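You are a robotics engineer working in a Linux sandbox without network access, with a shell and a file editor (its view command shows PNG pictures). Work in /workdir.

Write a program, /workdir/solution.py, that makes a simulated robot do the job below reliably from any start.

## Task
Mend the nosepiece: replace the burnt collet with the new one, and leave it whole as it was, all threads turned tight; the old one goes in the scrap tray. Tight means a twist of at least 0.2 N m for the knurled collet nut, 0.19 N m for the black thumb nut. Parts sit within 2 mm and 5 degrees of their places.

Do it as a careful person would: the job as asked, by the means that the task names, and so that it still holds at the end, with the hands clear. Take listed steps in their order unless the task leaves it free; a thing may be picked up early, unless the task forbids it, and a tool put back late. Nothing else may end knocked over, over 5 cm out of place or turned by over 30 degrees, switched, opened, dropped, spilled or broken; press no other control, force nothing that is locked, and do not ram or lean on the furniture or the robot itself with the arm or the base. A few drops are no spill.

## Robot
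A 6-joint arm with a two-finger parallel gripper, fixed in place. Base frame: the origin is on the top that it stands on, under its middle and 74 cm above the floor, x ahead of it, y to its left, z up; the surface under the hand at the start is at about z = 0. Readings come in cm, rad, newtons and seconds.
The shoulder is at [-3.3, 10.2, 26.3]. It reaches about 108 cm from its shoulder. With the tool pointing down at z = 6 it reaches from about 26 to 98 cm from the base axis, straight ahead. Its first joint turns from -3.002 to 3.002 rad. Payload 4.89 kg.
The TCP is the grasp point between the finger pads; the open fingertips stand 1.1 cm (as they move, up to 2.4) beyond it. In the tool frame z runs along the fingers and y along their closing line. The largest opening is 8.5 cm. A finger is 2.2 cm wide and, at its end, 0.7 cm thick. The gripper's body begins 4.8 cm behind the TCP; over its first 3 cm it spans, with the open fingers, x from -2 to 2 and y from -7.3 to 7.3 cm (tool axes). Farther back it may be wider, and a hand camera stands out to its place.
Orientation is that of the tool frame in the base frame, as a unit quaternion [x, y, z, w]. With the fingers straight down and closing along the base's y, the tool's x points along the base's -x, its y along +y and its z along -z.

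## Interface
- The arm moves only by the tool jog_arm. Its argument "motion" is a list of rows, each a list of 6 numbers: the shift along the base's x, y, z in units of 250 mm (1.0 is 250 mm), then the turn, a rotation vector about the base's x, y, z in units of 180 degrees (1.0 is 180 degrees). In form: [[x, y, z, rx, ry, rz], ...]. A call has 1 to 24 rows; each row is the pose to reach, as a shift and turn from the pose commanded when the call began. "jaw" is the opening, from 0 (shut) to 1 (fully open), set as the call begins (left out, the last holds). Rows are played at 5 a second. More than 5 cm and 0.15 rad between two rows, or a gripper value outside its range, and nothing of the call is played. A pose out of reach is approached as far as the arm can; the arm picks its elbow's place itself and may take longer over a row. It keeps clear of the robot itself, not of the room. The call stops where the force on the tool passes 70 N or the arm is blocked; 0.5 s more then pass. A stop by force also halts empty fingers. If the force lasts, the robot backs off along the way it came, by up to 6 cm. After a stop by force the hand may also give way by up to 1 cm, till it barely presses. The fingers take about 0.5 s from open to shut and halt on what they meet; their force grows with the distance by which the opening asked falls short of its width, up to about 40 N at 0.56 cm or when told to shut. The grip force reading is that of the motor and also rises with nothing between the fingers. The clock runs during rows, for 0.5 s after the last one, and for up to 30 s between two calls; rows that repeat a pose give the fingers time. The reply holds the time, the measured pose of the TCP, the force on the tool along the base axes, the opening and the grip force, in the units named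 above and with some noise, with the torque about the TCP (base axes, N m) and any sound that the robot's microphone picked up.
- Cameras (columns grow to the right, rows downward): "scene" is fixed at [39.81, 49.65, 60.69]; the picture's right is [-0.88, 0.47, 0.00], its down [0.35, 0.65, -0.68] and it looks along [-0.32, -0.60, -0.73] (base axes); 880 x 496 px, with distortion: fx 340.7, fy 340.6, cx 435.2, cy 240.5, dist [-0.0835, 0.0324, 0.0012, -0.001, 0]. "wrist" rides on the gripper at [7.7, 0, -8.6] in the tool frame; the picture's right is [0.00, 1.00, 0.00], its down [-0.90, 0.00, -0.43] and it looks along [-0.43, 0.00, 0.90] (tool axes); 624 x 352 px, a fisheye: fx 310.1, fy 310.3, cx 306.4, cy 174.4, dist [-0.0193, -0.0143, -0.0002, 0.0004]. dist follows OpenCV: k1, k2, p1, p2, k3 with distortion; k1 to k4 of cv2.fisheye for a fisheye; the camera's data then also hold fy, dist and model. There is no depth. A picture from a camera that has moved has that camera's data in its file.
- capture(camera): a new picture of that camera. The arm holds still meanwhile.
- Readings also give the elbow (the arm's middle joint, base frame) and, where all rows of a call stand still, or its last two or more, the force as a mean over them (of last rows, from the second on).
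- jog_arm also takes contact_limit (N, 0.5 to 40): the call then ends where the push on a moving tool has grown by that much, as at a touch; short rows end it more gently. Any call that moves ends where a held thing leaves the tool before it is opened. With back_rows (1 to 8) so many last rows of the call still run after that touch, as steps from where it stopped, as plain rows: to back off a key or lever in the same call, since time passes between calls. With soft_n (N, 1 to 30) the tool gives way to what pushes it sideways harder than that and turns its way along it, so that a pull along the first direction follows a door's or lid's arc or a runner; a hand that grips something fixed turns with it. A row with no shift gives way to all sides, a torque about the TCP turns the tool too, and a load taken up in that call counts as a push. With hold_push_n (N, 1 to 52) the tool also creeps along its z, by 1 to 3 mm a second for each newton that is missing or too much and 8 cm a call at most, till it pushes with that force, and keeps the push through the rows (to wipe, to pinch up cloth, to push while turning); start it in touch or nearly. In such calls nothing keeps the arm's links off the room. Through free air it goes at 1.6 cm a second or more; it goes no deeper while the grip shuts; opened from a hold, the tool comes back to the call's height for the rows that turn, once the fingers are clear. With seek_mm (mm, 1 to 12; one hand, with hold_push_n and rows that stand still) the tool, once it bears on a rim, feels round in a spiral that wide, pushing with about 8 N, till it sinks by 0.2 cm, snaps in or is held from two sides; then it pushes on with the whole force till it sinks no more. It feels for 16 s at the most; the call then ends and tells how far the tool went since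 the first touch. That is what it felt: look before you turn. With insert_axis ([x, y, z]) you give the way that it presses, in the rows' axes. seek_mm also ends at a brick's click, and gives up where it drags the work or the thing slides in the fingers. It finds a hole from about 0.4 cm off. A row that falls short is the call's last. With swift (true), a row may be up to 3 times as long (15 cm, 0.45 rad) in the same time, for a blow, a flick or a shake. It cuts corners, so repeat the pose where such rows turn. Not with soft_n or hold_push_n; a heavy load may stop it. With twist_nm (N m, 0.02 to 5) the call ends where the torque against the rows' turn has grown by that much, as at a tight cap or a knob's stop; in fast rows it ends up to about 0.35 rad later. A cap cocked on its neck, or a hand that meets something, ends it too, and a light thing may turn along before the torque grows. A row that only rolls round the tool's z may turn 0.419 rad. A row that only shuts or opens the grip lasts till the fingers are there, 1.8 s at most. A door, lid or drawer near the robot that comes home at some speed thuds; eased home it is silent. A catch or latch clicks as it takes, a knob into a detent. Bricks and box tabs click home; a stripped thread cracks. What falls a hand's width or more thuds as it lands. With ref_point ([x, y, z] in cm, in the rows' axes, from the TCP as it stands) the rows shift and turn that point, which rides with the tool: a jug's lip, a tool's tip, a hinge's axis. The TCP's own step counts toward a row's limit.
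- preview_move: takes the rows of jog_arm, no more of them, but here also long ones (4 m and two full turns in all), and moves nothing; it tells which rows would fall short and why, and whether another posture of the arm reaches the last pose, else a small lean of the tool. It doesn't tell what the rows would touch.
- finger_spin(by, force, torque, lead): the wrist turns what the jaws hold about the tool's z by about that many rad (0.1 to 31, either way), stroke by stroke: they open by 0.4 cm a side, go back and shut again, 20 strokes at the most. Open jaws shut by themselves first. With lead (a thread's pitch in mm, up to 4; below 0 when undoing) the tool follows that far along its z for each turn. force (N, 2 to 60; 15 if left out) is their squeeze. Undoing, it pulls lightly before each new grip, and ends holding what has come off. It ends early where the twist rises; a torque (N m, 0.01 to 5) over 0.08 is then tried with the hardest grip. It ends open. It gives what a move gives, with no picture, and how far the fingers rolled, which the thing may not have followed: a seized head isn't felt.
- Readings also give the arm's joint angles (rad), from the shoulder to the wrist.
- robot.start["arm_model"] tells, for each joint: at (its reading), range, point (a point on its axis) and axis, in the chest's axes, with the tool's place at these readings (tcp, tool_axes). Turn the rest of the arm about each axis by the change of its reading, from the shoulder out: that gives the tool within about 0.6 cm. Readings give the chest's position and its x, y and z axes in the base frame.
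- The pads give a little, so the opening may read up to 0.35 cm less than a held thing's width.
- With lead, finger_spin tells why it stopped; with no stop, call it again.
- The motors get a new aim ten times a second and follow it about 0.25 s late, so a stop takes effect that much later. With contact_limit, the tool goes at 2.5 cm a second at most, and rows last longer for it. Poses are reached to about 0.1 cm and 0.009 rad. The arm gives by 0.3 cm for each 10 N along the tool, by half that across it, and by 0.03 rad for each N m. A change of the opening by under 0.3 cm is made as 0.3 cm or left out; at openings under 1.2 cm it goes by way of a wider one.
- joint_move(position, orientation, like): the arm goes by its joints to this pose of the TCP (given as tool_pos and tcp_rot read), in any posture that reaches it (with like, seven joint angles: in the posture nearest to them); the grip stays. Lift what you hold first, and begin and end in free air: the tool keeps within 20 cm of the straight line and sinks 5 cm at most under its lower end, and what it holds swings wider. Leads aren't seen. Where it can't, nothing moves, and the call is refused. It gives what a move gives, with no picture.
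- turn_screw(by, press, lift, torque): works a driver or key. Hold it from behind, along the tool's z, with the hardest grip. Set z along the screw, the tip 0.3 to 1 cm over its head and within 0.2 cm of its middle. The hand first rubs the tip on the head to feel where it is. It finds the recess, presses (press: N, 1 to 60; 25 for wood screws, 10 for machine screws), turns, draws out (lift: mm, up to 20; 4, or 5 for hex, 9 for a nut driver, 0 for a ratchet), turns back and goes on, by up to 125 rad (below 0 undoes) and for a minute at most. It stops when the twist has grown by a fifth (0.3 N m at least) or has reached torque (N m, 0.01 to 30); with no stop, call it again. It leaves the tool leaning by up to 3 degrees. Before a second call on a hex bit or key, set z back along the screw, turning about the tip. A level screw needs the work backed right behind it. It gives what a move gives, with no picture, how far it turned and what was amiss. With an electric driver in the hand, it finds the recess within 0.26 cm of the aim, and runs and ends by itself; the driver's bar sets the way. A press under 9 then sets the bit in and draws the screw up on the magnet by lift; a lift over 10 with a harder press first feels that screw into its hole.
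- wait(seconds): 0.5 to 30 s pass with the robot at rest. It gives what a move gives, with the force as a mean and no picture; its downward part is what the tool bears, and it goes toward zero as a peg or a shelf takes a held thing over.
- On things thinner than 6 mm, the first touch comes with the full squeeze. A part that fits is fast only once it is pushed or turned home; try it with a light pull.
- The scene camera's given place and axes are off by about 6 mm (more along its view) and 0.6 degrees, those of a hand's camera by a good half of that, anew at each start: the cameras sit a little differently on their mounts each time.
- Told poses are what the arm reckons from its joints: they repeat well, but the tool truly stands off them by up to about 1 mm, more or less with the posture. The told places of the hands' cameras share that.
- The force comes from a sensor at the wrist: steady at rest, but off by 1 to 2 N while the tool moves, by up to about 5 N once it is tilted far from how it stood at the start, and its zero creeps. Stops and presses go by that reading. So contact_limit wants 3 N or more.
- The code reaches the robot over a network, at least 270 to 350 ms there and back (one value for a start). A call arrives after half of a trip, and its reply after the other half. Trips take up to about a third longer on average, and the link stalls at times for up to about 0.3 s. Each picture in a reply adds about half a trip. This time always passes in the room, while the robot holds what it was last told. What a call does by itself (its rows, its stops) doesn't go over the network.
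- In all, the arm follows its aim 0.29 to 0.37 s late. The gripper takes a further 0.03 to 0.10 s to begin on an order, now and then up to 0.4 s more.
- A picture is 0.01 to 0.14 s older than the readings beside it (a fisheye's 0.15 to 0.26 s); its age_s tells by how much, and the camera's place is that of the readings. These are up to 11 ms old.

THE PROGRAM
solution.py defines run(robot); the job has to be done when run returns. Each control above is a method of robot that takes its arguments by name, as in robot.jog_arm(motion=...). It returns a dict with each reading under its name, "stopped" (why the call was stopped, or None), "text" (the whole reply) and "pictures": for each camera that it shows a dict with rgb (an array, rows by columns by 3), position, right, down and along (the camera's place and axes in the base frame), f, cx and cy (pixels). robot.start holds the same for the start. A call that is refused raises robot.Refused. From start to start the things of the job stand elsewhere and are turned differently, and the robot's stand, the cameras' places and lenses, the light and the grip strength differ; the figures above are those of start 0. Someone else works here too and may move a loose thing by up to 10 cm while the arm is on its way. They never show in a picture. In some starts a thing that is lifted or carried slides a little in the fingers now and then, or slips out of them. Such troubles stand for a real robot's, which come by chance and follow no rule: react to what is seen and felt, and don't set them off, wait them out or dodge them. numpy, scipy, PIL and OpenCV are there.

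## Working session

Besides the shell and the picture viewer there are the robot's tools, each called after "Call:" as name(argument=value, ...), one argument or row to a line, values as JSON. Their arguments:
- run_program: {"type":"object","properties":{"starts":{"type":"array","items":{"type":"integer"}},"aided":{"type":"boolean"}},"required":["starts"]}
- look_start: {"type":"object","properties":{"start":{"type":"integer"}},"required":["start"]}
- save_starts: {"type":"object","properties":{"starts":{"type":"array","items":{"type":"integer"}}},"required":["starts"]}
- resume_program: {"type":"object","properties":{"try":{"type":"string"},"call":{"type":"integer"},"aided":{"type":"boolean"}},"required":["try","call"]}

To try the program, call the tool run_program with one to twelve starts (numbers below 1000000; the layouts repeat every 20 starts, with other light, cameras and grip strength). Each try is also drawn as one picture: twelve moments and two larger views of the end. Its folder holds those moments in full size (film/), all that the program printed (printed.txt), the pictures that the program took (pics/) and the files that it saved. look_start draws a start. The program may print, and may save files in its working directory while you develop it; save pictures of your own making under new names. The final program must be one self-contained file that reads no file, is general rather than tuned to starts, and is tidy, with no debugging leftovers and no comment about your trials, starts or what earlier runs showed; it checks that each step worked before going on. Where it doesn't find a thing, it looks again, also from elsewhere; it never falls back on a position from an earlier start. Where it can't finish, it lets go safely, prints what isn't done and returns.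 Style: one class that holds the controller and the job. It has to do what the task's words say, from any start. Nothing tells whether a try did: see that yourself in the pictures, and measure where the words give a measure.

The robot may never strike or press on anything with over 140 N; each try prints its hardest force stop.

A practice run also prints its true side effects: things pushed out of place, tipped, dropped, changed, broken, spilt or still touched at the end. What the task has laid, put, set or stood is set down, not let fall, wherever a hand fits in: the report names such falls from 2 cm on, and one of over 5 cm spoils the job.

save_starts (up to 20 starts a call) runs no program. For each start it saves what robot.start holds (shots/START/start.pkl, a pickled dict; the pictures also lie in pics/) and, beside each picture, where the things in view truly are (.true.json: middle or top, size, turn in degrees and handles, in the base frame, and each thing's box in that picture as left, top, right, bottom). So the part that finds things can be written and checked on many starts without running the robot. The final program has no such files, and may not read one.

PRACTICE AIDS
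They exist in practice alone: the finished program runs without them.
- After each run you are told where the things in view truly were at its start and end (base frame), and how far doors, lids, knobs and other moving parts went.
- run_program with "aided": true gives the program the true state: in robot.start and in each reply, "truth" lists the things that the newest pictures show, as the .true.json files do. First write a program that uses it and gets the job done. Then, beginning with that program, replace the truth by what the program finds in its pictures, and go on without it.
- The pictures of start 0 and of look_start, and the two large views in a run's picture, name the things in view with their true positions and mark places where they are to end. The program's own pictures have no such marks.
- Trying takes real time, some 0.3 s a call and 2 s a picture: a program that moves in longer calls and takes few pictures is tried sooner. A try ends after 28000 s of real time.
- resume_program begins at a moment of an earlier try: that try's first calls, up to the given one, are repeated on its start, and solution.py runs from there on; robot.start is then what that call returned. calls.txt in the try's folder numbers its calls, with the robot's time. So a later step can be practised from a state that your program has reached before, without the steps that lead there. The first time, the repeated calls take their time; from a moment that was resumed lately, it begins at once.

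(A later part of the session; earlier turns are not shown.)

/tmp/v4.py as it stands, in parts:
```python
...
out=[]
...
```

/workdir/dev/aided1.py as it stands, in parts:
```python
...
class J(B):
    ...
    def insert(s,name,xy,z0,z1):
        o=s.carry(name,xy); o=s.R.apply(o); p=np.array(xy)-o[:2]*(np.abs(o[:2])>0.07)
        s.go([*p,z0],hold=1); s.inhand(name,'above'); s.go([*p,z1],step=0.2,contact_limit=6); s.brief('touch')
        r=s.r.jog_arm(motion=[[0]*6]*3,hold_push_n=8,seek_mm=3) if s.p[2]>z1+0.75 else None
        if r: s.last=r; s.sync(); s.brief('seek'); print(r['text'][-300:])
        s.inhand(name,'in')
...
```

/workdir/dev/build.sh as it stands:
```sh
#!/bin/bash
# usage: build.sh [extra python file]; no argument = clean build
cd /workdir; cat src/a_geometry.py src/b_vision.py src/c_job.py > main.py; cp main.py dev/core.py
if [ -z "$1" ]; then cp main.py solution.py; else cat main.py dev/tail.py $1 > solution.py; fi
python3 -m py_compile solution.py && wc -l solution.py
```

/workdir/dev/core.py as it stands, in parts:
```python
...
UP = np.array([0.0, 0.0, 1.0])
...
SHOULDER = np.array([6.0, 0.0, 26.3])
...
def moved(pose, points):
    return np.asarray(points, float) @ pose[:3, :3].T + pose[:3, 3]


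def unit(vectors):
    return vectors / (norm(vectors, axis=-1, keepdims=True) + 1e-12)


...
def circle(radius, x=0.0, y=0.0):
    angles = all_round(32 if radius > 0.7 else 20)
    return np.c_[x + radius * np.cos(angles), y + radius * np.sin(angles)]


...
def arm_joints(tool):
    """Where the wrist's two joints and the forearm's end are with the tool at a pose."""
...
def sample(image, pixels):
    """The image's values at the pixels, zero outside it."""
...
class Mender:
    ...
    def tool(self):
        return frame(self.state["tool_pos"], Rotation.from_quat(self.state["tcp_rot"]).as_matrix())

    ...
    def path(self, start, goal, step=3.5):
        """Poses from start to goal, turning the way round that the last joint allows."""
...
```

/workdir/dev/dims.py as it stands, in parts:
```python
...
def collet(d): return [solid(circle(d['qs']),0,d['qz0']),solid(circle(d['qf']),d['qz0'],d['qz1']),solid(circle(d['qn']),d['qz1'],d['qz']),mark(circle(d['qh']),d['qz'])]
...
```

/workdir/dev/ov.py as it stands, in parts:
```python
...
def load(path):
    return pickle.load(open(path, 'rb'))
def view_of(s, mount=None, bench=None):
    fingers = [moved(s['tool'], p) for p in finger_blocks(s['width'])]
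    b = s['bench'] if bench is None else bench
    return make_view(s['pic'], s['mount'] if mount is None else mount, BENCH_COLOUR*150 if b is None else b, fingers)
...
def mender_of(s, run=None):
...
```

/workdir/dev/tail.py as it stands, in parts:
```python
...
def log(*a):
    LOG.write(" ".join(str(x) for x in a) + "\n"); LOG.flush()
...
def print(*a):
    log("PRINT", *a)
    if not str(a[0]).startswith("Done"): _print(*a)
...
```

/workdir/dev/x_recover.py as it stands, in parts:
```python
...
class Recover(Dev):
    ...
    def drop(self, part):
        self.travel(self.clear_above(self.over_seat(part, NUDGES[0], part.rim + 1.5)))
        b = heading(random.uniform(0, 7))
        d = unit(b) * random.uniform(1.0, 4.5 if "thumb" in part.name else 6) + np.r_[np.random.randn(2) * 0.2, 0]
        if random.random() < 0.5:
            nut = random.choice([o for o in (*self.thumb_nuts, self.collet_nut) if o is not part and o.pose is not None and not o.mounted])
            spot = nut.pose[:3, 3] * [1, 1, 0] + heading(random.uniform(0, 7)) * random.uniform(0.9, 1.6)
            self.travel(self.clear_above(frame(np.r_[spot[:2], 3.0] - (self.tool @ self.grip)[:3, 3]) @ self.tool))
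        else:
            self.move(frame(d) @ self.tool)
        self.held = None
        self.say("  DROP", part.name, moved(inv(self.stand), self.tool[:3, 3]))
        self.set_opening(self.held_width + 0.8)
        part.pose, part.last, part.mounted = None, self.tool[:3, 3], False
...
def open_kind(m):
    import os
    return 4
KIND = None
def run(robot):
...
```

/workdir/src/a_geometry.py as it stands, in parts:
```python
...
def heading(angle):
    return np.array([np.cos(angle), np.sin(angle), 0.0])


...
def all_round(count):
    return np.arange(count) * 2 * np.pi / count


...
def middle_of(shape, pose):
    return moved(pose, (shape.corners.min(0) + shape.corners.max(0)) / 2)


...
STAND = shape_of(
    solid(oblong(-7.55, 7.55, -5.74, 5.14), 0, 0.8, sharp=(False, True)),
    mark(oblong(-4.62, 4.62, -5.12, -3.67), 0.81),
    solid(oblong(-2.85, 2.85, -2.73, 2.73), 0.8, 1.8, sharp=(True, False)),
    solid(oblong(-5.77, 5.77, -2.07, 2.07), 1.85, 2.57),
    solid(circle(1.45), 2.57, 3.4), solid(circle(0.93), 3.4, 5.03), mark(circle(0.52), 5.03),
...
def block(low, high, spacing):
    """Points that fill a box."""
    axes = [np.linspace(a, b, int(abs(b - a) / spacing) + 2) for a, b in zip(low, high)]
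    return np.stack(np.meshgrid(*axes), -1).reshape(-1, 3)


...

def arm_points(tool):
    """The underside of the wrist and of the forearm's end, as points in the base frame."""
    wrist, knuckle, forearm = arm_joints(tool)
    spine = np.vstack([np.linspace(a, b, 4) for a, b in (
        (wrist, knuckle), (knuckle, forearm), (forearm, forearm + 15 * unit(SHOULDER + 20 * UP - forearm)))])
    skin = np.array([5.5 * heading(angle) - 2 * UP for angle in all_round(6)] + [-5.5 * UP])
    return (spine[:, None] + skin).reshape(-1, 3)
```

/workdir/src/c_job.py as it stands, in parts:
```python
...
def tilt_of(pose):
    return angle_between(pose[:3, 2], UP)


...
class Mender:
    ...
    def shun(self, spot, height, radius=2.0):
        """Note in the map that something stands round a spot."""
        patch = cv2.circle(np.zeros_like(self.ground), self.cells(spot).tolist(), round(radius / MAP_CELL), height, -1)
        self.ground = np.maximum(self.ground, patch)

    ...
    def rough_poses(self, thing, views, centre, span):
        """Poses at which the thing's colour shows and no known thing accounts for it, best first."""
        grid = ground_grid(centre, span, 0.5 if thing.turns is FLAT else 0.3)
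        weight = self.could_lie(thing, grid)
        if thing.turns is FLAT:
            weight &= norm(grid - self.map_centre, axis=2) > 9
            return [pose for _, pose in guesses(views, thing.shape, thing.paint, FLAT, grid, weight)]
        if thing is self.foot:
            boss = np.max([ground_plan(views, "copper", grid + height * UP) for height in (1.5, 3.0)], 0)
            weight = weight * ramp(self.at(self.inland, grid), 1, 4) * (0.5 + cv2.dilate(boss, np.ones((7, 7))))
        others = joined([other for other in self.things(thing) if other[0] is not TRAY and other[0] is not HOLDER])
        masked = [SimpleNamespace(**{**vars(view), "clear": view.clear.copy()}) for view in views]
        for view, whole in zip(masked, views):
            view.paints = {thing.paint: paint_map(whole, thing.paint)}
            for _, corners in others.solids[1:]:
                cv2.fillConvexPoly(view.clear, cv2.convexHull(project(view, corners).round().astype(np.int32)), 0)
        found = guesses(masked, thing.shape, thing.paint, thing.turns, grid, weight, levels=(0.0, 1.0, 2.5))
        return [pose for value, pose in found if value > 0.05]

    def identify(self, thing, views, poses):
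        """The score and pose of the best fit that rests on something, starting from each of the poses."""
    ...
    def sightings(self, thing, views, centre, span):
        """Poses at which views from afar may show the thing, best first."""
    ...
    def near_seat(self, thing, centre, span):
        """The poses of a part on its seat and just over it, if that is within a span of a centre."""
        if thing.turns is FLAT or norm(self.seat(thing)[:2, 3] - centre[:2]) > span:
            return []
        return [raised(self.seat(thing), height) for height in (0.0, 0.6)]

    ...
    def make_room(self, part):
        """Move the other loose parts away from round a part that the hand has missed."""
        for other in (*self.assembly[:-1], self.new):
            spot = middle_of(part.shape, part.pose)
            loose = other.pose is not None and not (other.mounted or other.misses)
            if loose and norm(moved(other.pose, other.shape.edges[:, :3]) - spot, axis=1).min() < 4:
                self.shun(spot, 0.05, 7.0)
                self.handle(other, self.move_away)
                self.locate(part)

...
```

View /workdir/runs/042_start658/film.png

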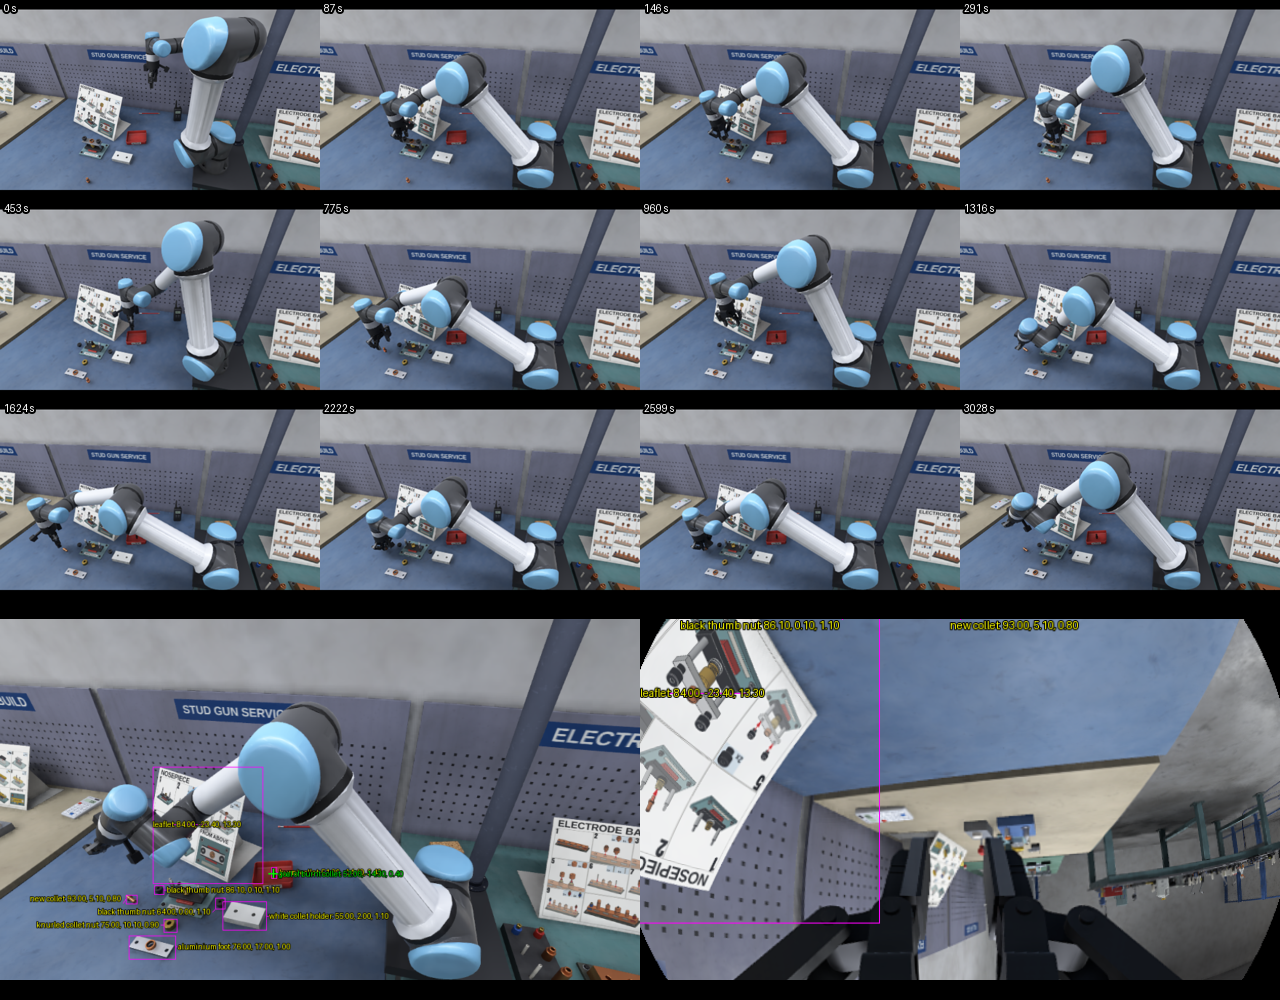

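```bash
cd /workdir && cat > /tmp/t.py <<'E'
import sys,re; sys.path.insert(0,'/workdir/dev')
from ov import *
run='/workdir/runs/042_start658'
def elbow(tool):
    w,k,f=arm_joints(tool); left=unit(k-f); s=SHOULDER+ (f-SHOULDER)@left*left
    d=f-s; L=norm(d); a=(42.5**2-39.2**2+L*L)/(2*L); h=np.sqrt(42.5**2-a*a); u=unit(UP-d*d[2]/L/L)
    return s+a*d/L+h*u
def seg(p,a,b):
    t=np.clip((p-a)@(b-a)/((b-a)@(b-a)),-0.,1); return norm(p-a-t*(b-a)),t
for l in open(run+'/log.txt'):
    g=re.match(r't\s*(\d+) s(\d+)\s+felt 5 z ([\d.]+)',l)
    if g and int(g[1])>1200:
        s=load(run+'/s%s.pkl'%g[2]); tool=s['tool'].copy(); tool[2,3]=float(g[3])
        w,k,f=arm_joints(tool); e=elbow(tool); out=[]
        for x in (4.8,):
            p=moved(s['stand'],[x,0,8.23])
            left=unit(k-f)
            out+=['k-f %.1f t%.2f'%seg(p,k,f),'f-e %.1f t%.2f'%seg(p,f,e),'w-k %.1f t%.2f'%seg(p,w,k),'rel f: along axis %.1f along fore %.1f across %.1f'%((p-f)@left,(p-f)@unit(f-e),(p-f)@np.cross(left,unit(f-e)))]
        print(g[2],g[3],out, l.split('[')[-1].strip())
E
python3 /tmp/t.py; grep -c . runs/042_start658/calls.txt; grep -l "blocked" runs/0*/log.txt runs/0*/printed.txt 2>/dev/null | head
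```

```text
117 5.60 ['k-f 8.2 t1.00', 'f-e 8.2 t-0.00', 'w-k 16.1 t1.00', 'rel f: along axis -1.1 along fore 7.4 across 3.5'] 0.7, 0.1, -0.9]
128 4.70 ['k-f 7.7 t0.84', 'f-e 7.9 t-0.00', 'w-k 13.1 t1.00', 'rel f: along axis 2.0 along fore 7.6 across 0.7'] 0.4, 0.6, -2.0]
150 4.48 ['k-f 7.7 t0.83', 'f-e 8.0 t-0.00', 'w-k 13.0 t1.00', 'rel f: along axis 2.2 along fore 7.6 across 0.6'] 0.7, 0.6, -1.6]
161 4.46 ['k-f 7.6 t0.81', 'f-e 8.0 t-0.00', 'w-k 12.7 t1.00', 'rel f: along axis 2.5 along fore 7.6 across 0.4'] 0.7, 0.7, -1.2]
172 3.78 ['k-f 6.9 t0.86', 'f-e 7.1 t-0.00', 'w-k 12.9 t1.00', 'rel f: along axis 1.8 along fore 6.9 across 0.3'] 0.6, 0.3, -1.0]
183 4.67 ['k-f 7.7 t0.83', 'f-e 7.9 t-0.00', 'w-k 13.1 t1.00', 'rel f: along axis 2.1 along fore 7.6 across 0.8'] 0.4, 0.8, -1.7]
194 4.46 ['k-f 7.6 t0.82', 'f-e 7.9 t-0.00', 'w-k 12.9 t1.00', 'rel f: along axis 2.3 along fore 7.6 across 0.4'] 1.0, 0.4, -2.1]
205 4.88 ['k-f 7.8 t0.84', 'f-e 8.1 t-0.00', 'w-k 13.2 t1.00', 'rel f: along axis 2.1 along fore 7.7 across 1.3'] 1.2, 0.8, -1.6]
216 4.57 ['k-f 7.6 t0.85', 'f-e 7.8 t-0.00', 'w-k 13.2 t1.00', 'rel f: along axis 1.9 along fore 7.5 across 0.8'] 1.6, 1.0, -1.8]
227 4.67 ['k-f 7.6 t0.82', 'f-e 7.9 t-0.00', 'w-k 12.9 t1.00', 'rel f: along axis 2.2 along fore 7.5 across 0.9'] 1.1, 0.2, -1.8]
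238 4.72 ['k-f 7.8 t0.85', 'f-e 8.0 t-0.00', 'w-k 13.3 t1.00', 'rel f: along axis 1.9 along fore 7.7 across 0.6'] 0.6, 0.2, -1.9]
249 4.54 ['k-f 7.7 t0.84', 'f-e 8.0 t-0.00', 'w-k 13.2 t1.00', 'rel f: along axis 2.0 along fore 7.7 across 0.6'] 1.1, 0.3, -2.1]
260 4.45 ['k-f 7.6 t0.83', 'f-e 7.9 t-0.00', 'w-k 13.0 t1.00', 'rel f: along axis 2.2 along fore 7.6 across 0.6'] 0.6, 0.5, -2.0]
271 3.77 ['k-f 6.9 t0.85', 'f-e 7.2 t-0.00', 'w-k 12.8 t1.00', 'rel f: along axis 1.9 along fore 6.9 across 0.4'] 1.0, 0.3, -1.0]
282 4.71 ['k-f 7.7 t0.84', 'f-e 8.0 t-0.00', 'w-k 13.1 t1.00', 'rel f: along axis 2.1 along fore 7.6 across 0.8'] 1.1, 0.5, -1.9]
293 4.68 ['k-f 7.7 t0.86', 'f-e 7.9 t-0.00', 'w-k 13.3 t1.00', 'rel f: along axis 1.8 along fore 7.7 across 0.8'] 1.5, 0.4, -1.6]
304 4.66 ['k-f 7.8 t0.85', 'f-e 8.0 t-0.00', 'w-k 13.3 t1.00', 'rel f: along axis 1.9 along fore 7.7 across 0.9'] 1.4, 0.5, -2.3]
315 4.86 ['k-f 7.8 t0.85', 'f-e 8.0 t-0.00', 'w-k 13.4 t1.00', 'rel f: along axis 1.9 along fore 7.7 across 1.1'] 1.2, 0.1, -1.6]
326 4.58 ['k-f 7.6 t0.83', 'f-e 7.9 t-0.00', 'w-k 13.0 t1.00', 'rel f: along axis 2.2 along fore 7.6 across 0.6'] 1.0, 0.4, -2.2]
1519
runs/014_start4/log.txt
runs/018_start9/log.txt
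runs/042_start658/log.txt
runs/014_start4/printed.txt
runs/018_start9/printed.txt
runs/030_start117/printed.txt
runs/030_start132/printed.txt
runs/030_start32/printed.txt
runs/042_start658/printed.txt
```

```bash
cd /workdir && python3 - <<'E'
def rep(a,b):
    global s
    assert s.count(a)==1,(a,s.count(a))
    s=s.replace(a,b)
p='src/a_geometry.py'; s=open(p).read()
rep('''def arm_points(tool):
''','''def bowl(radius):
    """Points on the lower half of a ball."""
    disc = block((-radius, -radius, 0), (radius, radius, 0), 0.7)[::2]
    disc = disc[norm(disc, axis=1) < radius]
    return disc - np.outer(np.sqrt(radius ** 2 - (disc ** 2).sum(1)), UP)


LINK_SKIN, FOREARM_CAP = bowl(5.5), bowl(8.8)


def arm_points(tool):
''')
rep('''    skin = np.array([5.5 * heading(angle) - 2 * UP for angle in all_round(6)] + [-5.5 * UP])
    return (spine[:, None] + skin).reshape(-1, 3)
''','''    return np.vstack([*(spine[:, None] + LINK_SKIN), forearm + FOREARM_CAP])
''')
open(p,'w').write(s)
p='src/c_job.py'; s=open(p).read()
rep('''            for _, corners in others.solids[1:]:
''','''            for _, corners in others.solids[len(STAND.solids) if thing is self.new else 1:]:
''')
rep('''        """Move the other loose parts away from round a part that the hand has missed."""
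        for other in (*self.assembly[:-1], self.new):
            spot = middle_of(part.shape, part.pose)
''','''        """Give up the spot where the hand has missed a part, and move the other loose parts away from it."""
        spot = middle_of(part.shape, part.pose)
        self.shun(spot, 0.05, 4.5)
        for other in (*self.assembly[:-1], self.new):
''')
rep('''                self.shun(spot, 0.05, 7.0)
''','')
open(p,'w').write(s)
E
dev/build.sh
cat > /tmp/t.py <<'E'
import sys,time,re; sys.path.insert(0,'/workdir/dev')
from ov import *
from multiprocessing import Pool
cv2.setNumThreads(1)
def job(a):
    run,n,kind=a; run='/workdir/runs/'+run
    ss=[load(run+'/s%03d.pkl'%k) for k in (n-2,n-1,n)]; m=mender_of(ss[-1],run); part=m.new; part.pose=None
    tr=[t for s in ss for t in s['truth'] if t['name']=='new collet']
    if not tr: return a,'no truth'
    c=np.array(tr[0]['centre']); views=[view_of(s) for s in ss]
    if kind=='far':
        ps=m.sightings(part,views,c+[1,1,0],32)
        return a,[(round(norm(middle_of(part.shape,p)-c),2),round(np.degrees(tilt_of(p)))) for p in ps[:3]],tr[0]['tilt']
    sc,p=m.identify(part,views,m.near_seat(part,c,6)+m.rough_poses(part,views,c+[.7,.7,0],6)[:36])
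    return a,round(sc,2),p is not None and (round(norm(middle_of(part.shape,p)-c),2),round(np.degrees(tilt_of(p)))),tr[0]['tilt']
jobs=[('042_start640',n,'near') for n in (245,251,254,260)]+[('042_start650',n,'near') for n in (88,97,106,124)]+[('042_start651',n,'near') for n in (204,213,216)]+[('040_start616',n,'near') for n in (143,149,155)]+[('040_start603',260,'near'),('040_start603',282,'near')]
jobs+=[('042_start640',236,'far'),('042_start650',79,'far'),('042_start651',201,'far'),('040_start616',140,'far')]
with Pool(8) as p:
    for r in p.map(job,jobs): print(r)
E
OMP_NUM_THREADS=1 python3 /tmp/t.py
```

```text
1414 solution.py
(('042_start640', 245, 'near'), np.float64(0.61), (np.float64(0.06), 0), 0)
(('042_start640', 251, 'near'), np.float64(0.61), (np.float64(0.07), 0), 0)
(('042_start640', 254, 'near'), np.float64(0.58), (np.float64(0.07), 0), 0)
(('042_start640', 260, 'near'), np.float64(0.58), (np.float64(0.07), 0), 0)
(('042_start650', 88, 'near'), np.float64(0.26), (np.float64(0.31), 176), 16)
(('042_start650', 97, 'near'), np.float64(0.3), (np.float64(0.17), 6), 16)
(('042_start650', 106, 'near'), np.float64(0.32), (np.float64(1.3), 175), 16)
(('042_start650', 124, 'near'), np.float64(0.35), (np.float64(0.53), 174), 16)
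(('042_start651', 204, 'near'), np.float64(0.2), (np.float64(2.54), 93), 92)
(('042_start651', 213, 'near'), np.float64(0.22), (np.float64(1.4), 8), 92)
(('042_start651', 216, 'near'), np.float64(0.2), (np.float64(1.39), 11), 92)
(('040_start616', 143, 'near'), np.float64(0.48), (np.float64(0.12), 97), 97)
(('040_start616', 149, 'near'), np.float64(0.45), (np.float64(0.12), 97), 97)
(('040_start616', 155, 'near'), np.float64(0.45), (np.float64(0.12), 98), 97)
(('040_start603', 260, 'near'), np.float64(0.59), (np.float64(0.09), 0), 0)
(('040_start603', 282, 'near'), np.float64(0.63), (np.float64(0.06), 0), 0)
(('042_start640', 236, 'far'), [(np.float64(0.05), 0)], 0)
(('042_start650', 79, 'far'), [(np.float64(0.91), 173)], 16)
(('042_start651', 201, 'far'), [(np.float64(0.67), 0)], 92)
(('040_start616', 140, 'far'), [(np.float64(0.15), 96)], 97)
```

```bash
cd /workdir && nproc && cat > /tmp/t2.py <<'E'
import sys,time,re,random; sys.path.insert(0,'/workdir/dev')
from ov import *
import core
from multiprocessing import Pool
cv2.setNumThreads(1)
G=core.guesses
def job(a):
    run,n,kind=a
    ss=[load(run+'/s%03d.pkl'%k) for k in (n-2,n-1,n)]; m=mender_of(ss[-1],run); part=m.new; part.pose=None
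    tr=[t for s in ss for t in s['truth'] if t['name']=='new collet']
    if not tr: return None
    c=np.array(tr[0]['centre']); views=[view_of(s) for s in ss]; out=[]
    for extra in ((),(5.0,)):
        core.guesses=lambda *a,levels=(0.0,),**k: G(*a,levels=levels+extra,**k)
        if kind=='far':
            ps=m.sightings(part,views,ss[1]['tool'][:3,3],32)
            out.append(bool(ps) and bool(norm(middle_of(part.shape,ps[0])-c)<2))
        else:
            sc,p=m.identify(part,views,m.near_seat(part,c,6)+m.rough_poses(part,views,c+[.7,.7,0],6)[:36])
            out.append(bool(sc>0.3 and norm(middle_of(part.shape,p)-c)<0.35 and abs(np.degrees(tilt_of(p))-tr[0]['tilt'])<12))
    return (run[-12:],n,kind,moved(inv(m.stand),c).round(1).tolist(),tr[0]['tilt']),out
jobs=[]
for f in sorted(glob.glob('runs/04[012]_*/log.txt')):
    L=open(f).read().split('\n'); run=f[:-8]
    for i,l in enumerate(L):
        if 'DROP' in l:
            n=int(re.search(r's(\d+)',l)[1])
            if glob.glob(run+'/s%03d.pkl'%(n+3)): jobs.append((run,n+3,'far'))
            nx=[x for x in L[i:i+12] if 'identify new' in x]
            if nx: jobs.append((run,int(re.search(r' s(\d+)',nx[0])[1]),'near'))
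random.seed(1); jobs=random.sample(jobs,200)+[('runs/042_start651',n,'near') for n in (204,213,216)]
with Pool(int(sys.argv[1])) as p: R=[r for r in p.map(job,jobs,1) if r]
for kind in ('far','near'): print(kind,sum(r[0][2]==kind for r in R),np.sum([r[1] for r in R if r[0][2]==kind],0))
for r in R:
    if not all(r[1]): print(r)
E
OMP_NUM_THREADS=1 timeout 560 python3 /tmp/t2.py $(nproc)
```

```text
2
```

```bash
cd /workdir && sed -i 's/random.sample(jobs,200)/random.sample(jobs,140)/' /tmp/t2.py && OMP_NUM_THREADS=1 python3 /tmp/t2.py 2 > /tmp/t2.out 2>&1; cat /tmp/t2.out
```

```text
far 73 [73 73]
near 70 [56 59]
(('041_start639', 36, 'near', [-0.6, -9.1, 3.8], 0), [False, False])
(('041_start623', 78, 'near', [1.6, -18.6, 0.8], 97), [False, False])
(('041_start639', 197, 'near', [-1.6, -6.7, 1.1], 105), [False, False])
(('042_start650', 36, 'near', [3.6, -3.9, 1.7], 97), [False, False])
(('040_start615', 182, 'near', [0.5, -7.5, 0.8], 97), [False, False])
(('041_start630', 73, 'near', [9.7, -3.4, 0.8], 97), [False, False])
(('042_start651', 204, 'near', [0.4, 0.1, 5.6], 92), [False, True])
(('042_start640', 36, 'near', [-4.0, -14.4, 0.8], 97), [False, False])
(('042_start640', 68, 'near', [-10.4, 21.8, 0.8], 97), [False, False])
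(('042_start642', 230, 'near', [-0.7, -3.9, 1.6], 97), [False, False])
(('040_start616', 71, 'near', [-4.8, -14.6, 1.3], 67), [False, False])
(('042_start651', 204, 'near', [0.4, 0.1, 5.6], 92), [False, True])
(('042_start651', 213, 'near', [0.4, 0.1, 5.6], 92), [False, True])
(('042_start651', 216, 'near', [0.4, 0.1, 5.6], 92), [False, False])
```

```bash
cd /workdir && python3 - <<'E'
def rep(a,b):
    global s
    assert s.count(a)==1,(a,s.count(a))
    s=s.replace(a,b)
p='src/c_job.py'; s=open(p).read()
rep("levels=(0.0, 1.0, 2.5))","levels=(0.0, 1.0, 2.5, 5.0))")
rep('''        """Poses at which the thing's colour shows and no known thing accounts for it, best first."""
''','''        """Poses at which the thing's colour shows and no known thing accounts for it, best first.

        No part has the colour of the stand's plate, and none of the stand has that of the new collet.
        """
''')
open(p,'w').write(s)
p='dev/x_recover.py'; s=open(p).read()
rep("    return 4\n","    return 4 if int(m.robot.start['pictures']['scene']['rgb'].sum()) % 2 else int(m.robot.start['pictures']['wrist']['rgb'].sum()) % 4\n")
rep("if random.random() < 0.5:","if part is self.new and random.random() < 0.3:")
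open(p,'w').write(s)
E
dev/build.sh; awk 'length>120' solution.py; dev/build.sh dev/x_recover.py
```

```text
1417 solution.py
1537 solution.py
```

Call:
run_program(
  starts=[660,662,663,664,665,666,668,670,671,673,675,678],
  aided=true,
)

```text
start 660: the program ran to its end; ended at 2775 s after 1259 calls; force stops 0; side effects: none; picture: runs/043_start660/film.png
truly, at the start (base frame, cm): new collet middle [73.3, 19.8, 2.0], turned 127.0 degrees; aluminium foot middle [75.0, 10.0, 7.6], turned -180.0 degrees; knurled collet nut middle [75.0, 10.0, 5.1], turned -180.0 degrees; black thumb nut middle [79.8, 10.0, 8.6], turned -180.0 degrees; black thumb nut middle [70.2, 10.0, 8.6], turned -180.0 degrees; gun scrap top [51.2, -3.4, 0.4], turned -152.0 degrees; white collet holder middle [55.0, 12.0, 1.1], turned 180.0 degrees
truly, at the end (base frame, cm): new collet middle [73.3, 19.8, 2.0], turned 127.0 degrees; aluminium foot middle [75.0, 27.1, 1.0], turned -165.0 degrees; knurled collet nut middle [77.8, -12.7, 0.9], turned 129.0 degrees; black thumb nut middle [86.0, 10.1, 1.1], turned 135.0 degrees; black thumb nut middle [64.0, 10.0, 1.1], turned 140.0 degrees; burnt collet middle [75.0, 10.0, 5.6], turned -180.0 degrees; gun scrap top [51.2, -3.4, 0.4], turned -152.0 degrees; leaflet middle [93.1, -22.4, 13.3], turned -172.0 degrees
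Trying again: the arm did not get there (out of reach).
Trying again: the arm did not get there (out of reach).
Trying again: the arm did not get there (out of reach).
Trying again: the arm did not get there (out of reach).
Trying again: the arm did not get there (out of reach).
Trying again: the collet nut has moved.
Trying again: what looks like the collet nut lies where it can't be gripped.
Trying again: the arm did not get there (out of reach).
Trying again: the arm did not get there (out of reach).
Trying again: the arm did not get there (out of reach).
Trying again: the arm did not get there (out of reach).
Trying again: the arm did not get there (out of reach).
Trying again: the arm did not get there (out of reach).
Trying again: the arm did not get there (out of reach).
Trying again: the arm did not get there (out of reach).
Trying again: the arm did not get there (out of reach).
Trying again: the arm did not get there (out of reach).
Trying again: the arm did not get there (out of reach).
Trying again: the arm did not get there (out of reach).
Trying again: the arm did not get there (out of reach).
Stopped the collet nut could not be handled
collet nut drops 2

start 662: the program ran to its end; ended at 2436 s after 1192 calls; force stops 0; side effects: none; picture: runs/043_start662/film.png
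truly, at the start (base frame, cm): new collet middle [64.0, 4.5, 2.0], turned -108.0 degrees; aluminium foot middle [80.0, -5.0, 7.6], turned 0.0 degrees; knurled collet nut middle [80.0, -5.0, 5.1], turned 0.0 degrees; black thumb nut middle [75.2, -5.0, 8.6], turned 0.0 degrees; black thumb nut middle [84.8, -5.0, 8.6], turned 0.0 degrees; gun scrap top [96.3, 14.7, 0.4], turned -9.0 degrees; leaflet middle [57.1, 20.2, 13.3], turned -6.0 degrees
truly, at the end (base frame, cm): new collet middle [82.5, -12.8, 0.8], turned -68.0 degrees; aluminium foot middle [80.0, -22.1, 1.0], turned -29.0 degrees; knurled collet nut middle [80.1, -15.4, 0.9], turned 45.0 degrees; black thumb nut middle [69.1, -5.1, 1.1], turned -36.0 degrees; black thumb nut middle [91.0, -5.1, 1.1], turned -38.0 degrees; burnt collet middle [96.1, 14.4, 2.4], turned 0.0 degrees; gun scrap top [96.3, 14.7, 0.4], turned -9.0 degrees; white collet holder middle [100.0, -7.0, 1.1], turned 0.0 degrees; scrap tray middle [96.3, 14.7, 1.5], turned -9.0 degrees; leaflet middle [57.1, 20.2, 13.3], turned -6.0 degrees
new collet drops 12

start 663: the program ran to its end; ended at 7160 s after 3094 calls; force stops 0; side effects: gun thumb0 on the floor; picture: runs/043_start663/film.png
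truly, at the start (base frame, cm): new collet middle [75.3, 15.3, 2.0], turned -63.0 degrees; aluminium foot middle [75.0, 5.0, 7.6], turned -180.0 degrees; knurled collet nut middle [75.0, 5.0, 5.1], turned -180.0 degrees; black thumb nut middle [79.8, 5.0, 8.6], turned -180.0 degrees; black thumb nut middle [70.2, 5.0, 8.6], turned -180.0 degrees; gun scrap top [58.2, -14.5, 0.4], turned -165.0 degrees; scrap tray middle [58.2, -14.5, 1.5], turned -165.0 degrees; white collet holder middle [55.0, 7.0, 1.1], turned -180.0 degrees; two-way radio middle [28.0, -34.0, 9.3], turned -168.0 degrees; pencil middle [51.0, -37.0, 0.4], turned -168.0 degrees
truly, at the end (base frame, cm): new collet middle [75.3, 15.3, 2.0], turned -63.0 degrees; aluminium foot middle [75.0, 5.0, 7.6], turned -180.0 degrees; knurled collet nut middle [75.0, 5.0, 5.1], turned -180.0 degrees; black thumb nut middle [70.2, 5.0, 8.6], turned -180.0 degrees; gun scrap top [58.2, -14.5, 0.4], turned -165.0 degrees; leaflet middle [96.5, -20.6, 13.3], turned 166.0 degrees
Trying again: the left thumb nut slipped out of the fingers.
Trying again: the left thumb nut slipped out of the fingers.
Trying again: the left thumb nut slipped out of the fingers.
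Trying again: the left thumb nut slipped out of the fingers.
Trying again: the left thumb nut slipped out of the fingers.
Trying again: the arm did not get there (out of reach).
Trying again: the arm did not get there (out of reach).
Trying again: the arm did not get there (out of reach).
Trying again: the arm did not get there (out of reach).
Trying again: the arm did not get there (out of reach).
Trying again: the arm did not get there (out of reach).
Trying again: the arm did not get there (out of reach).
Trying again: the arm did not get there (out of reach).
Trying again: the arm did not get there (out of reach).
Trying again: the arm did not get there (out of reach).
Trying again: the arm did not get there (out of reach).
Trying again: the arm did not get there (out of reach).
Trying again: the arm did not get there (out of reach).
Trying again: the arm did not get there (out of reach).
Trying again: the arm did not get there (out of reach).
Trying again: the arm did not get there (out of reach).
Trying again: the arm did not get there (out of reach).
Trying again: the left thumb nut has moved.
Trying again: the arm did not get there (out of reach).
Trying again: the arm did not get there (out of reach).
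Stopped the left thumb nut could not be handled
left thumb nut drops 7

start 664: the program ran to its end; ended at 854 s after 379 calls; force stops 0; side effects: gun nut on the floor; picture: runs/043_start664/film.png
truly, at the start (base frame, cm): new collet middle [57.5, 4.4, 2.0], turned 78.0 degrees; aluminium foot middle [75.0, -5.0, 7.6], turned -180.0 degrees; knurled collet nut middle [75.0, -5.0, 5.1], turned -180.0 degrees; black thumb nut middle [79.8, -5.0, 8.6], turned -180.0 degrees; black thumb nut middle [70.2, -5.0, 8.6], turned -180.0 degrees; gun scrap top [62.3, -17.9, 0.4], turned 146.0 degrees
truly, at the end (base frame, cm): new collet middle [57.5, 4.4, 2.0], turned 78.0 degrees; aluminium foot middle [75.1, 12.1, 1.0], turned 180.0 degrees; black thumb nut middle [86.0, -5.1, 1.1], turned 143.0 degrees; black thumb nut middle [64.0, -5.0, 1.1], turned 144.0 degrees; burnt collet middle [75.0, -5.0, 5.6], turned -180.0 degrees; gun scrap top [62.3, -17.9, 0.4], turned 146.0 degrees; scrap tray middle [62.3, -17.9, 1.5], turned 146.0 degrees; white collet holder middle [55.0, -3.0, 1.1], turned -180.0 degrees; leaflet middle [97.1, -24.1, 13.3], turned -172.0 degrees
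Stopped the collet nut is nowhere to be seen
collet nut drops 1

start 665: the program ran to its end; ended at 2444 s after 1187 calls; force stops 0; side effects: none; picture: runs/043_start665/film.png
truly, at the start (base frame, cm): new collet middle [57.5, 8.7, 2.0], turned 68.0 degrees; aluminium foot middle [75.0, -5.0, 7.6], turned -180.0 degrees; knurled collet nut middle [75.0, -5.0, 5.1], turned -180.0 degrees; black thumb nut middle [79.8, -5.0, 8.6], turned -180.0 degrees; black thumb nut middle [70.2, -5.0, 8.6], turned -180.0 degrees; gun scrap top [50.7, -19.9, 0.4], turned -170.0 degrees; white collet holder middle [55.0, -3.0, 1.1], turned 180.0 degrees; scrap tray middle [50.7, -19.9, 1.5], turned -170.0 degrees
truly, at the end (base frame, cm): new collet middle [71.0, -16.4, 0.8], turned -147.0 degrees; aluminium foot middle [75.9, 17.0, 1.0], turned -180.0 degrees; knurled collet nut middle [75.1, 5.0, 0.9], turned -136.0 degrees; black thumb nut middle [86.3, -4.9, 1.1], turned 143.0 degrees; black thumb nut middle [64.0, -5.0, 1.1], turned 138.0 degrees; burnt collet middle [51.0, -19.9, 2.4], turned 136.0 degrees; gun scrap top [50.7, -19.9, 0.4], turned -170.0 degrees; white collet holder middle [55.0, -3.0, 1.1], turned -180.0 degrees; scrap tray middle [50.7, -19.9, 1.5], turned -170.0 degrees; leaflet middle [97.7, -36.1, 13.3], turned -168.0 degrees
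Trying again: the new collet slipped out of the fingers.
new collet drops 11

start 666: the program ran to its end; ended at 2381 s after 1187 calls; force stops 0; side effects: none; picture: runs/043_start666/film.png
truly, at the start (base frame, cm): new collet middle [58.8, 15.1, 0.8], turned 167.0 degrees; aluminium foot middle [75.0, 0.0, 7.6], turned -180.0 degrees; knurled collet nut middle [75.0, 0.0, 5.1], turned -180.0 degrees; black thumb nut middle [79.8, 0.0, 8.6], turned -180.0 degrees; black thumb nut middle [70.2, 0.0, 8.6], turned -180.0 degrees; gun scrap top [53.8, -5.7, 0.4], turned 176.0 degrees; two-way radio middle [28.0, -39.0, 9.3], turned -168.0 degrees; pencil middle [51.0, -42.0, 0.4], turned -168.0 degrees
truly, at the end (base frame, cm): new collet middle [76.1, -8.5, 0.8], turned 176.0 degrees; aluminium foot middle [75.0, 17.0, 1.0], turned 180.0 degrees; knurled collet nut middle [75.2, 10.3, 0.9], turned -137.0 degrees; black thumb nut middle [86.1, -0.1, 1.1], turned 139.0 degrees; black thumb nut middle [63.1, 12.0, 1.1], turned 83.0 degrees; burnt collet middle [53.7, -5.9, 2.4], turned 150.0 degrees; gun scrap top [53.8, -5.7, 0.4], turned 176.0 degrees; white collet holder middle [58.0, 7.0, 1.1], turned 165.0 degrees; scrap tray middle [53.8, -5.7, 1.5], turned 176.0 degrees; leaflet middle [92.0, -28.4, 13.3], turned 174.0 degrees
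Trying again: the hand met something on its way to the new collet.
new collet drops 10

start 668: the program ran to its end; ended at 2459 s after 1185 calls; force stops 0; side effects: none; picture: runs/043_start668/film.png
truly, at the start (base frame, cm): new collet middle [89.3, -15.4, 2.0], turned -151.0 degrees; aluminium foot middle [75.0, -10.0, 7.6], turned -180.0 degrees; knurled collet nut middle [75.0, -10.0, 5.1], turned -180.0 degrees; black thumb nut middle [79.8, -10.0, 8.6], turned -180.0 degrees; black thumb nut middle [70.2, -10.0, 8.6], turned -180.0 degrees; gun scrap top [54.9, -23.6, 0.4], turned 175.0 degrees
truly, at the end (base frame, cm): new collet middle [70.6, -14.5, 1.6], turned -165.0 degrees; aluminium foot middle [75.0, 7.0, 1.0], turned 180.0 degrees; knurled collet nut middle [75.2, 0.0, 0.9], turned -137.0 degrees; black thumb nut middle [86.1, -10.0, 1.1], turned 147.0 degrees; black thumb nut middle [64.0, -10.0, 1.1], turned 135.0 degrees; burnt collet middle [54.9, -23.8, 2.4], turned 135.0 degrees; gun scrap top [54.9, -23.6, 0.4], turned 175.0 degrees; white collet holder middle [55.0, -8.0, 1.1], turned 180.0 degrees; leaflet middle [85.1, -35.9, 13.3], turned -178.0 degrees; scrap tray middle [54.9, -23.6, 1.5], turned 175.0 degrees
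Trying again: the new collet slipped out of the fingers.
Trying again: the new collet slipped out of the fingers.
Trying again: the new collet slipped out of the fingers.
Trying again: the new collet slipped out of the fingers.
Trying again: the new collet slipped out of the fingers.
new collet drops 9

start 670: the program ran to its end; ended at 2369 s after 1132 calls; force stops 0; side effects: none; picture: runs/043_start670/film.png
truly, at the start (base frame, cm): new collet middle [70.8, -15.1, 2.0], turned 178.0 degrees; aluminium foot middle [75.0, 0.0, 7.6], turned -180.0 degrees; knurled collet nut middle [75.0, 0.0, 5.1], turned -180.0 degrees; black thumb nut middle [79.8, 0.0, 8.6], turned -180.0 degrees; black thumb nut middle [70.2, 0.0, 8.6], turned -180.0 degrees; gun scrap top [52.4, -10.7, 0.4], turned -152.0 degrees
truly, at the end (base frame, cm): new collet middle [78.9, 3.6, 2.8], turned -167.0 degrees; aluminium foot middle [73.3, 12.0, 1.0], turned 179.0 degrees; knurled collet nut middle [83.0, 10.1, 0.9], turned -132.0 degrees; black thumb nut middle [85.9, 0.0, 1.1], turned 138.0 degrees; black thumb nut middle [64.0, -0.1, 1.1], turned 140.0 degrees; burnt collet middle [52.3, -10.8, 2.4], turned 149.0 degrees; gun scrap top [52.4, -10.7, 0.4], turned -152.0 degrees; white collet holder middle [55.0, 2.0, 1.1], turned -180.0 degrees; scrap tray middle [52.4, -10.7, 1.5], turned -152.0 degrees; leaflet middle [90.4, -30.9, 13.3], turned -178.0 degrees
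new collet drops 10

start 671: the program ran to its end; ended at 2424 s after 1122 calls; force stops 0; side effects: none; picture: runs/043_start671/film.png
truly, at the start (base frame, cm): new collet middle [71.5, -5.8, 2.0], turned 115.0 degrees; aluminium foot middle [75.0, 0.0, 7.6], turned -180.0 degrees; knurled collet nut middle [75.0, 0.0, 5.1], turned -180.0 degrees; black thumb nut middle [79.8, 0.0, 8.6], turned -180.0 degrees; black thumb nut middle [70.2, 0.0, 8.6], turned -180.0 degrees; gun scrap top [60.5, -18.2, 0.4], turned -178.0 degrees; two-way radio middle [28.0, -39.0, 9.3], turned -168.0 degrees; pencil middle [51.0, -42.0, 0.4], turned -168.0 degrees; scrap tray middle [60.5, -18.2, 1.5], turned -178.0 degrees
truly, at the end (base frame, cm): new collet middle [78.4, 0.7, 4.6], turned 103.0 degrees; aluminium foot middle [77.0, 21.9, 1.0], turned -180.0 degrees; knurled collet nut middle [75.1, 10.1, 0.9], turned -127.0 degrees; black thumb nut middle [86.1, 0.0, 1.1], turned 136.0 degrees; black thumb nut middle [64.1, 0.0, 1.1], turned 140.0 degrees; burnt collet middle [60.6, -18.3, 2.4], turned 150.0 degrees; gun scrap top [60.5, -18.2, 0.4], turned -178.0 degrees; white collet holder middle [55.0, 2.0, 1.1], turned -180.0 degrees; scrap tray middle [60.5, -18.2, 1.5], turned -178.0 degrees; leaflet middle [103.5, -24.0, 13.3], turned 169.0 degrees
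Trying again: the new collet slipped out of the fingers.
new collet drops 13

start 673: the program ran to its end; ended at 2795 s after 1333 calls; force stops 0; side effects: gun pencil was pushed out of place; picture: runs/043_start673/film.png
truly, at the start (base frame, cm): new collet middle [65.8, -0.2, 2.0], turned 90.0 degrees; aluminium foot middle [80.0, -5.0, 7.6], turned 0.0 degrees; knurled collet nut middle [80.0, -5.0, 5.1], turned 0.0 degrees; black thumb nut middle [75.2, -5.0, 8.6], turned 0.0 degrees; black thumb nut middle [84.8, -5.0, 8.6], turned 0.0 degrees; gun scrap top [95.7, 8.8, 0.4], turned -7.0 degrees; leaflet middle [60.8, 19.1, 13.3], turned -8.0 degrees
truly, at the end (base frame, cm): new collet middle [65.8, -0.2, 2.0], turned 90.0 degrees; aluminium foot middle [79.9, -22.1, 1.0], turned -28.0 degrees; knurled collet nut middle [112.4, 41.5, 1.5], turned 26.0 degrees; black thumb nut middle [69.0, -5.0, 1.1], turned -37.0 degrees; black thumb nut middle [91.0, -5.0, 1.1], turned -38.0 degrees; burnt collet middle [80.0, -5.0, 5.6], turned 0.0 degrees; gun scrap top [96.1, 9.8, 0.4], turned -4.0 degrees; scrap tray middle [96.1, 9.8, 1.5], turned -4.0 degrees; white collet holder middle [100.0, -7.0, 1.1], turned 0.0 degrees; leaflet middle [60.7, 19.3, 13.3], turned -7.0 degrees; pencil middle [103.7, 38.9, 0.4], turned 26.0 degrees
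Trying again: the collet nut slipped out of the fingers.
Trying again: the collet nut slipped out of the fingers.
Trying again: the collet nut slipped out of the fingers.
Trying again: the collet nut slipped out of the fingers.
Trying again: the collet nut slipped out of the fingers.
Trying again: the arm did not get there (out of reach).
Trying again: the arm did not get there (out of reach).
Stopped the collet nut is nowhere to be seen
collet nut drops 8

start 675: the program ran to its end; ended at 2404 s after 1098 calls; force stops 0; side effects: none; picture: runs/043_start675/film.png
truly, at the start (base frame, cm): new collet middle [62.9, 14.2, 2.0], turned -145.0 degrees; aluminium foot middle [75.0, 10.0, 7.6], turned -180.0 degrees; knurled collet nut middle [75.0, 10.0, 5.1], turned -180.0 degrees; black thumb nut middle [79.8, 10.0, 8.6], turned -180.0 degrees; black thumb nut middle [70.2, 10.0, 8.6], turned -180.0 degrees; gun scrap top [50.6, -1.4, 0.4], turned -151.0 degrees; pencil middle [51.0, -32.0, 0.4], turned -168.0 degrees; scrap tray middle [50.6, -1.4, 1.5], turned -151.0 degrees; two-way radio middle [28.0, -29.0, 9.3], turned -168.0 degrees; leaflet middle [89.6, -10.8, 13.3], turned -161.0 degrees
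truly, at the end (base frame, cm): new collet middle [76.5, 16.0, 1.4], turned -180.0 degrees; aluminium foot middle [75.0, 27.1, 1.0], turned -165.0 degrees; knurled collet nut middle [75.0, 20.1, 0.9], turned -134.0 degrees; black thumb nut middle [86.0, 10.0, 1.1], turned 145.0 degrees; black thumb nut middle [63.8, 10.5, 1.1], turned 104.0 degrees; burnt collet middle [50.7, -1.5, 2.4], turned 164.0 degrees; gun scrap top [50.6, -1.4, 0.4], turned -151.0 degrees; leaflet middle [89.6, -10.8, 13.3], turned -161.0 degrees; white collet holder middle [55.0, 12.0, 1.1], turned -180.0 degrees; scrap tray middle [50.6, -1.4, 1.5], turned -151.0 degrees
Trying again: the right thumb nut slipped out of the fingers.
Trying again: the new collet has moved.
Trying again: the new collet slipped out of the fingers.
new collet drops 11

start 678: the program ran to its end; ended at 2324 s after 1085 calls; force stops 0; side effects: none; picture: runs/043_start678/film.png
truly, at the start (base frame, cm): new collet middle [66.4, 19.3, 2.0], turned 167.0 degrees; aluminium foot middle [75.0, 0.0, 7.6], turned -180.0 degrees; knurled collet nut middle [75.0, 0.0, 5.1], turned -180.0 degrees; black thumb nut middle [79.8, 0.0, 8.6], turned -180.0 degrees; black thumb nut middle [70.2, 0.0, 8.6], turned -180.0 degrees; gun scrap top [52.0, -14.2, 0.4], turned -163.0 degrees; scrap tray middle [52.0, -14.2, 1.5], turned -163.0 degrees; white collet holder middle [55.0, 2.0, 1.1], turned -180.0 degrees; leaflet middle [84.0, -23.3, 13.3], turned 165.0 degrees; pencil middle [51.0, -42.0, 0.4], turned -168.0 degrees
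truly, at the end (base frame, cm): new collet middle [75.3, 7.2, 1.0], turned 146.0 degrees; aluminium foot middle [75.0, 16.1, 1.0], turned 180.0 degrees; knurled collet nut middle [75.1, 10.2, 0.9], turned -124.0 degrees; black thumb nut middle [86.0, -0.1, 1.1], turned 140.0 degrees; black thumb nut middle [64.1, -0.1, 1.1], turned 142.0 degrees; burnt collet middle [52.0, -14.4, 2.4], turned 151.0 degrees; gun scrap top [52.0, -14.2, 0.4], turned -163.0 degrees; white collet holder middle [55.0, 2.0, 1.1], turned 180.0 degrees; leaflet middle [84.0, -23.3, 13.3], turned 165.0 degrees; scrap tray middle [52.0, -14.2, 1.5], turned -163.0 degrees
new collet drops 11
```

```bash
cd /workdir && grep -v "settle left\|free?\|still.*True\|PRINT Try.*arm" runs/043_start660/log.txt | cut -c1-150 | tac | sed '/DROP/q' | tac | head -32; grep -h SHORT runs/043_start6{63,73}/log.txt | cut -c1-100 | awk '{print $5,$6,$7,$8,$9,$17,$18,$19}' | head -20; python3 - <<'E'
import sys; sys.path.insert(0,'dev')
from ov import *
g=cv2.imread('runs/043_start660/ground.png'); s=load('runs/043_start660/s020.pkl')
p=((np.array([77.8,-12.7])-s['stand'][:2,3]+45)*10).astype(int); cv2.circle(g,(int(p[0]),900-int(p[1])),15,(255,255,255),2)
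f=cv2.imread('runs/043_start660/film.png')[620:,:640]
cv2.imwrite('viz/g.png',np.hstack([cv2.resize(g,(500,500)),cv2.resize(f,(840,500))]))
E
```

```text
t  623 s037   DROP collet nut [ 0.83  2.6  12.46]
t  624 s037 == both collet nut calls 262
t  640 s040   sight collet nut 0.41 at [-2.51 22.34  1.31] tilt 66 err [-0.3   0.42  0.39] true tilt 0 n16 3.0s
t  659 s043   identify collet nut 0.00 None n37 8.3s
t  678 s046   sight collet nut 0.40 at [-2.49 22.15  1.36] tilt 108 err [-0.32  0.62  0.43] true tilt 0 n16 2.8s
t  697 s049   identify collet nut 0.00 None n37 7.3s
t  734 s055   sight collet nut 0.29 at [ -0.67 -16.96   3.6 ] tilt 82 err [-2.13 39.73  2.69] true tilt 0 n16 3.4s
t  752 s058   identify collet nut 0.07 at [ -0.55 -17.26   3.38] tilt 84 err [-2.25 40.03  2.47] true tilt 0 n1 0.3s
t  789 s064   sight collet nut 0.33 at [-3.25 22.2   3.01] tilt 96 err [0.44 0.57 2.09] true tilt 0 n16 1.8s
t  808 s067   identify collet nut 0.21 at [-2.67 22.33  2.04] tilt 88 err [-0.14  0.44  1.12] true tilt 0 n37 2.1s
t  827 s070   sight collet nut 0.29 at [-2.48 22.22  1.41] tilt 105 err [-0.33  0.55  0.48] true tilt 0 n16 0.9s
t  846 s073   identify collet nut 0.00 None n37 7.7s
t  864 s076   sight collet nut 0.41 at [-2.47 22.24  1.41] tilt 107 err [-0.34  0.53  0.49] true tilt 0 n16 2.2s
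t  883 s079   identify collet nut 0.00 None n37 5.9s
t  902 s082   sight collet nut 0.54 at [-2.6  22.33  1.14] tilt 171 err [-0.21  0.44  0.22] true tilt 0 n16 4.6s
t  921 s085   identify collet nut 0.00 None n37 8.1s
t  958 s091   sight collet nut 0.23 at [ -1.06 -17.14   3.51] tilt 81 err [-1.75 39.91  2.59] true tilt 0 n6 0.5s
t  976 s094   identify collet nut 0.05 at [ -0.91 -17.36   3.02] tilt 79 err [-1.9  40.12  2.11] true tilt 0 n1 0.6s
t  993 s097   sight collet nut 0.41 at [-0.79 20.88  2.14] tilt 78 err [-2.02  1.88  1.21] true tilt 0 n16 2.6s
t 1013 s100   identify collet nut 0.00 None n37 1.8s
t 1031 s103   sight collet nut 0.33 at [-3.19 22.25  2.97] tilt 93 err [0.38 0.52 2.04] true tilt 0 n16 0.8s
t 1037 s103   SHORT [94.61 -1.82 28.05] out of reach, approached as far as the arm can: row 2 (row 2: joint 3 at its end (1 is at the shoulder); short
t 1054 s106   sight collet nut 0.41 at [-2.48 22.23  1.46] tilt 108 err [-0.33  0.54  0.53] true tilt 0 n16 1.3s
t 1071 s109   identify collet nut 0.00 None n37 4.9s
t 1090 s112   sight collet nut 0.41 at [-2.52 22.14  1.4 ] tilt 110 err [-0.29  0.63  0.48] true tilt 0 n16 1.4s
t 1109 s115   identify collet nut 0.00 None n37 3.6s
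t 1164 s124   sight collet nut 0.21 at [-0.46 -0.51  4.66] tilt 35 err [-2.35 23.28  3.74] true tilt 0 n2 1.3s
t 1184 s127   sight collet nut 0.32 at [-3.27 22.21  3.  ] tilt 96 err [0.46 0.55 2.08] true tilt 0 n16 1.0s
t 1191 s127   SHORT [94.57 -1.72 28.29] out of reach, approached as far as the arm can: row 3 (row 3: joint 3 at its end (1 is at the shoulder); short
t 1207 s130   sight collet nut 0.37 at [-2.41 22.15  1.59] tilt 108 err [-0.4   0.62  0.67] true tilt 0 n16 2.1s
t 1225 s133   identify collet nut 0.00 None n37 2.8s
t 1243 s136   sight collet nut 0.41 at [-2.48 22.13  1.43] tilt 109 err [-0.33  0.64  0.5 ] true tilt 0 n16 0.6s
[95.24 -3.47 25.78] out of can: row 3
[94.6 -6.9 27.08] out of can: row 3
[95.2 -3.49 26.01] out of can: row 3
[94.54 -6.87 27.79] out of can: row 3
[95.23 -3.52 25.74] out of can: row 3
[94.53 -6.93 27.88] out of can: row 3
[95.28 -3.53 25.81] out of can: row 3
[95.17 -3.59 26.15] out of can: row 3
[95.25 -3.48 25.47] out of can: row 2
[95.23 -3.48 25.98] out of can: row 3
[94.58 -6.87 27.75] out of can: row 3
[95.25 -3.48 25.54] out of can: row 2
[94.51 -6.89 28.08] out of can: row 3
[95.22 -3.52 25.92] out of can: row 3
[94.51 -6.87 27.84] out of can: row 3
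[95.27 -3.42 25.94] out of can: row 3
[94.42 -6.94 28. ] out arm can: row
[95.23 -3.54 25.8 ] out arm can: row
[94.56 -6.87 27.48] out of can: row 3
[92.82 5.59 32.03] out of can: row 9
```

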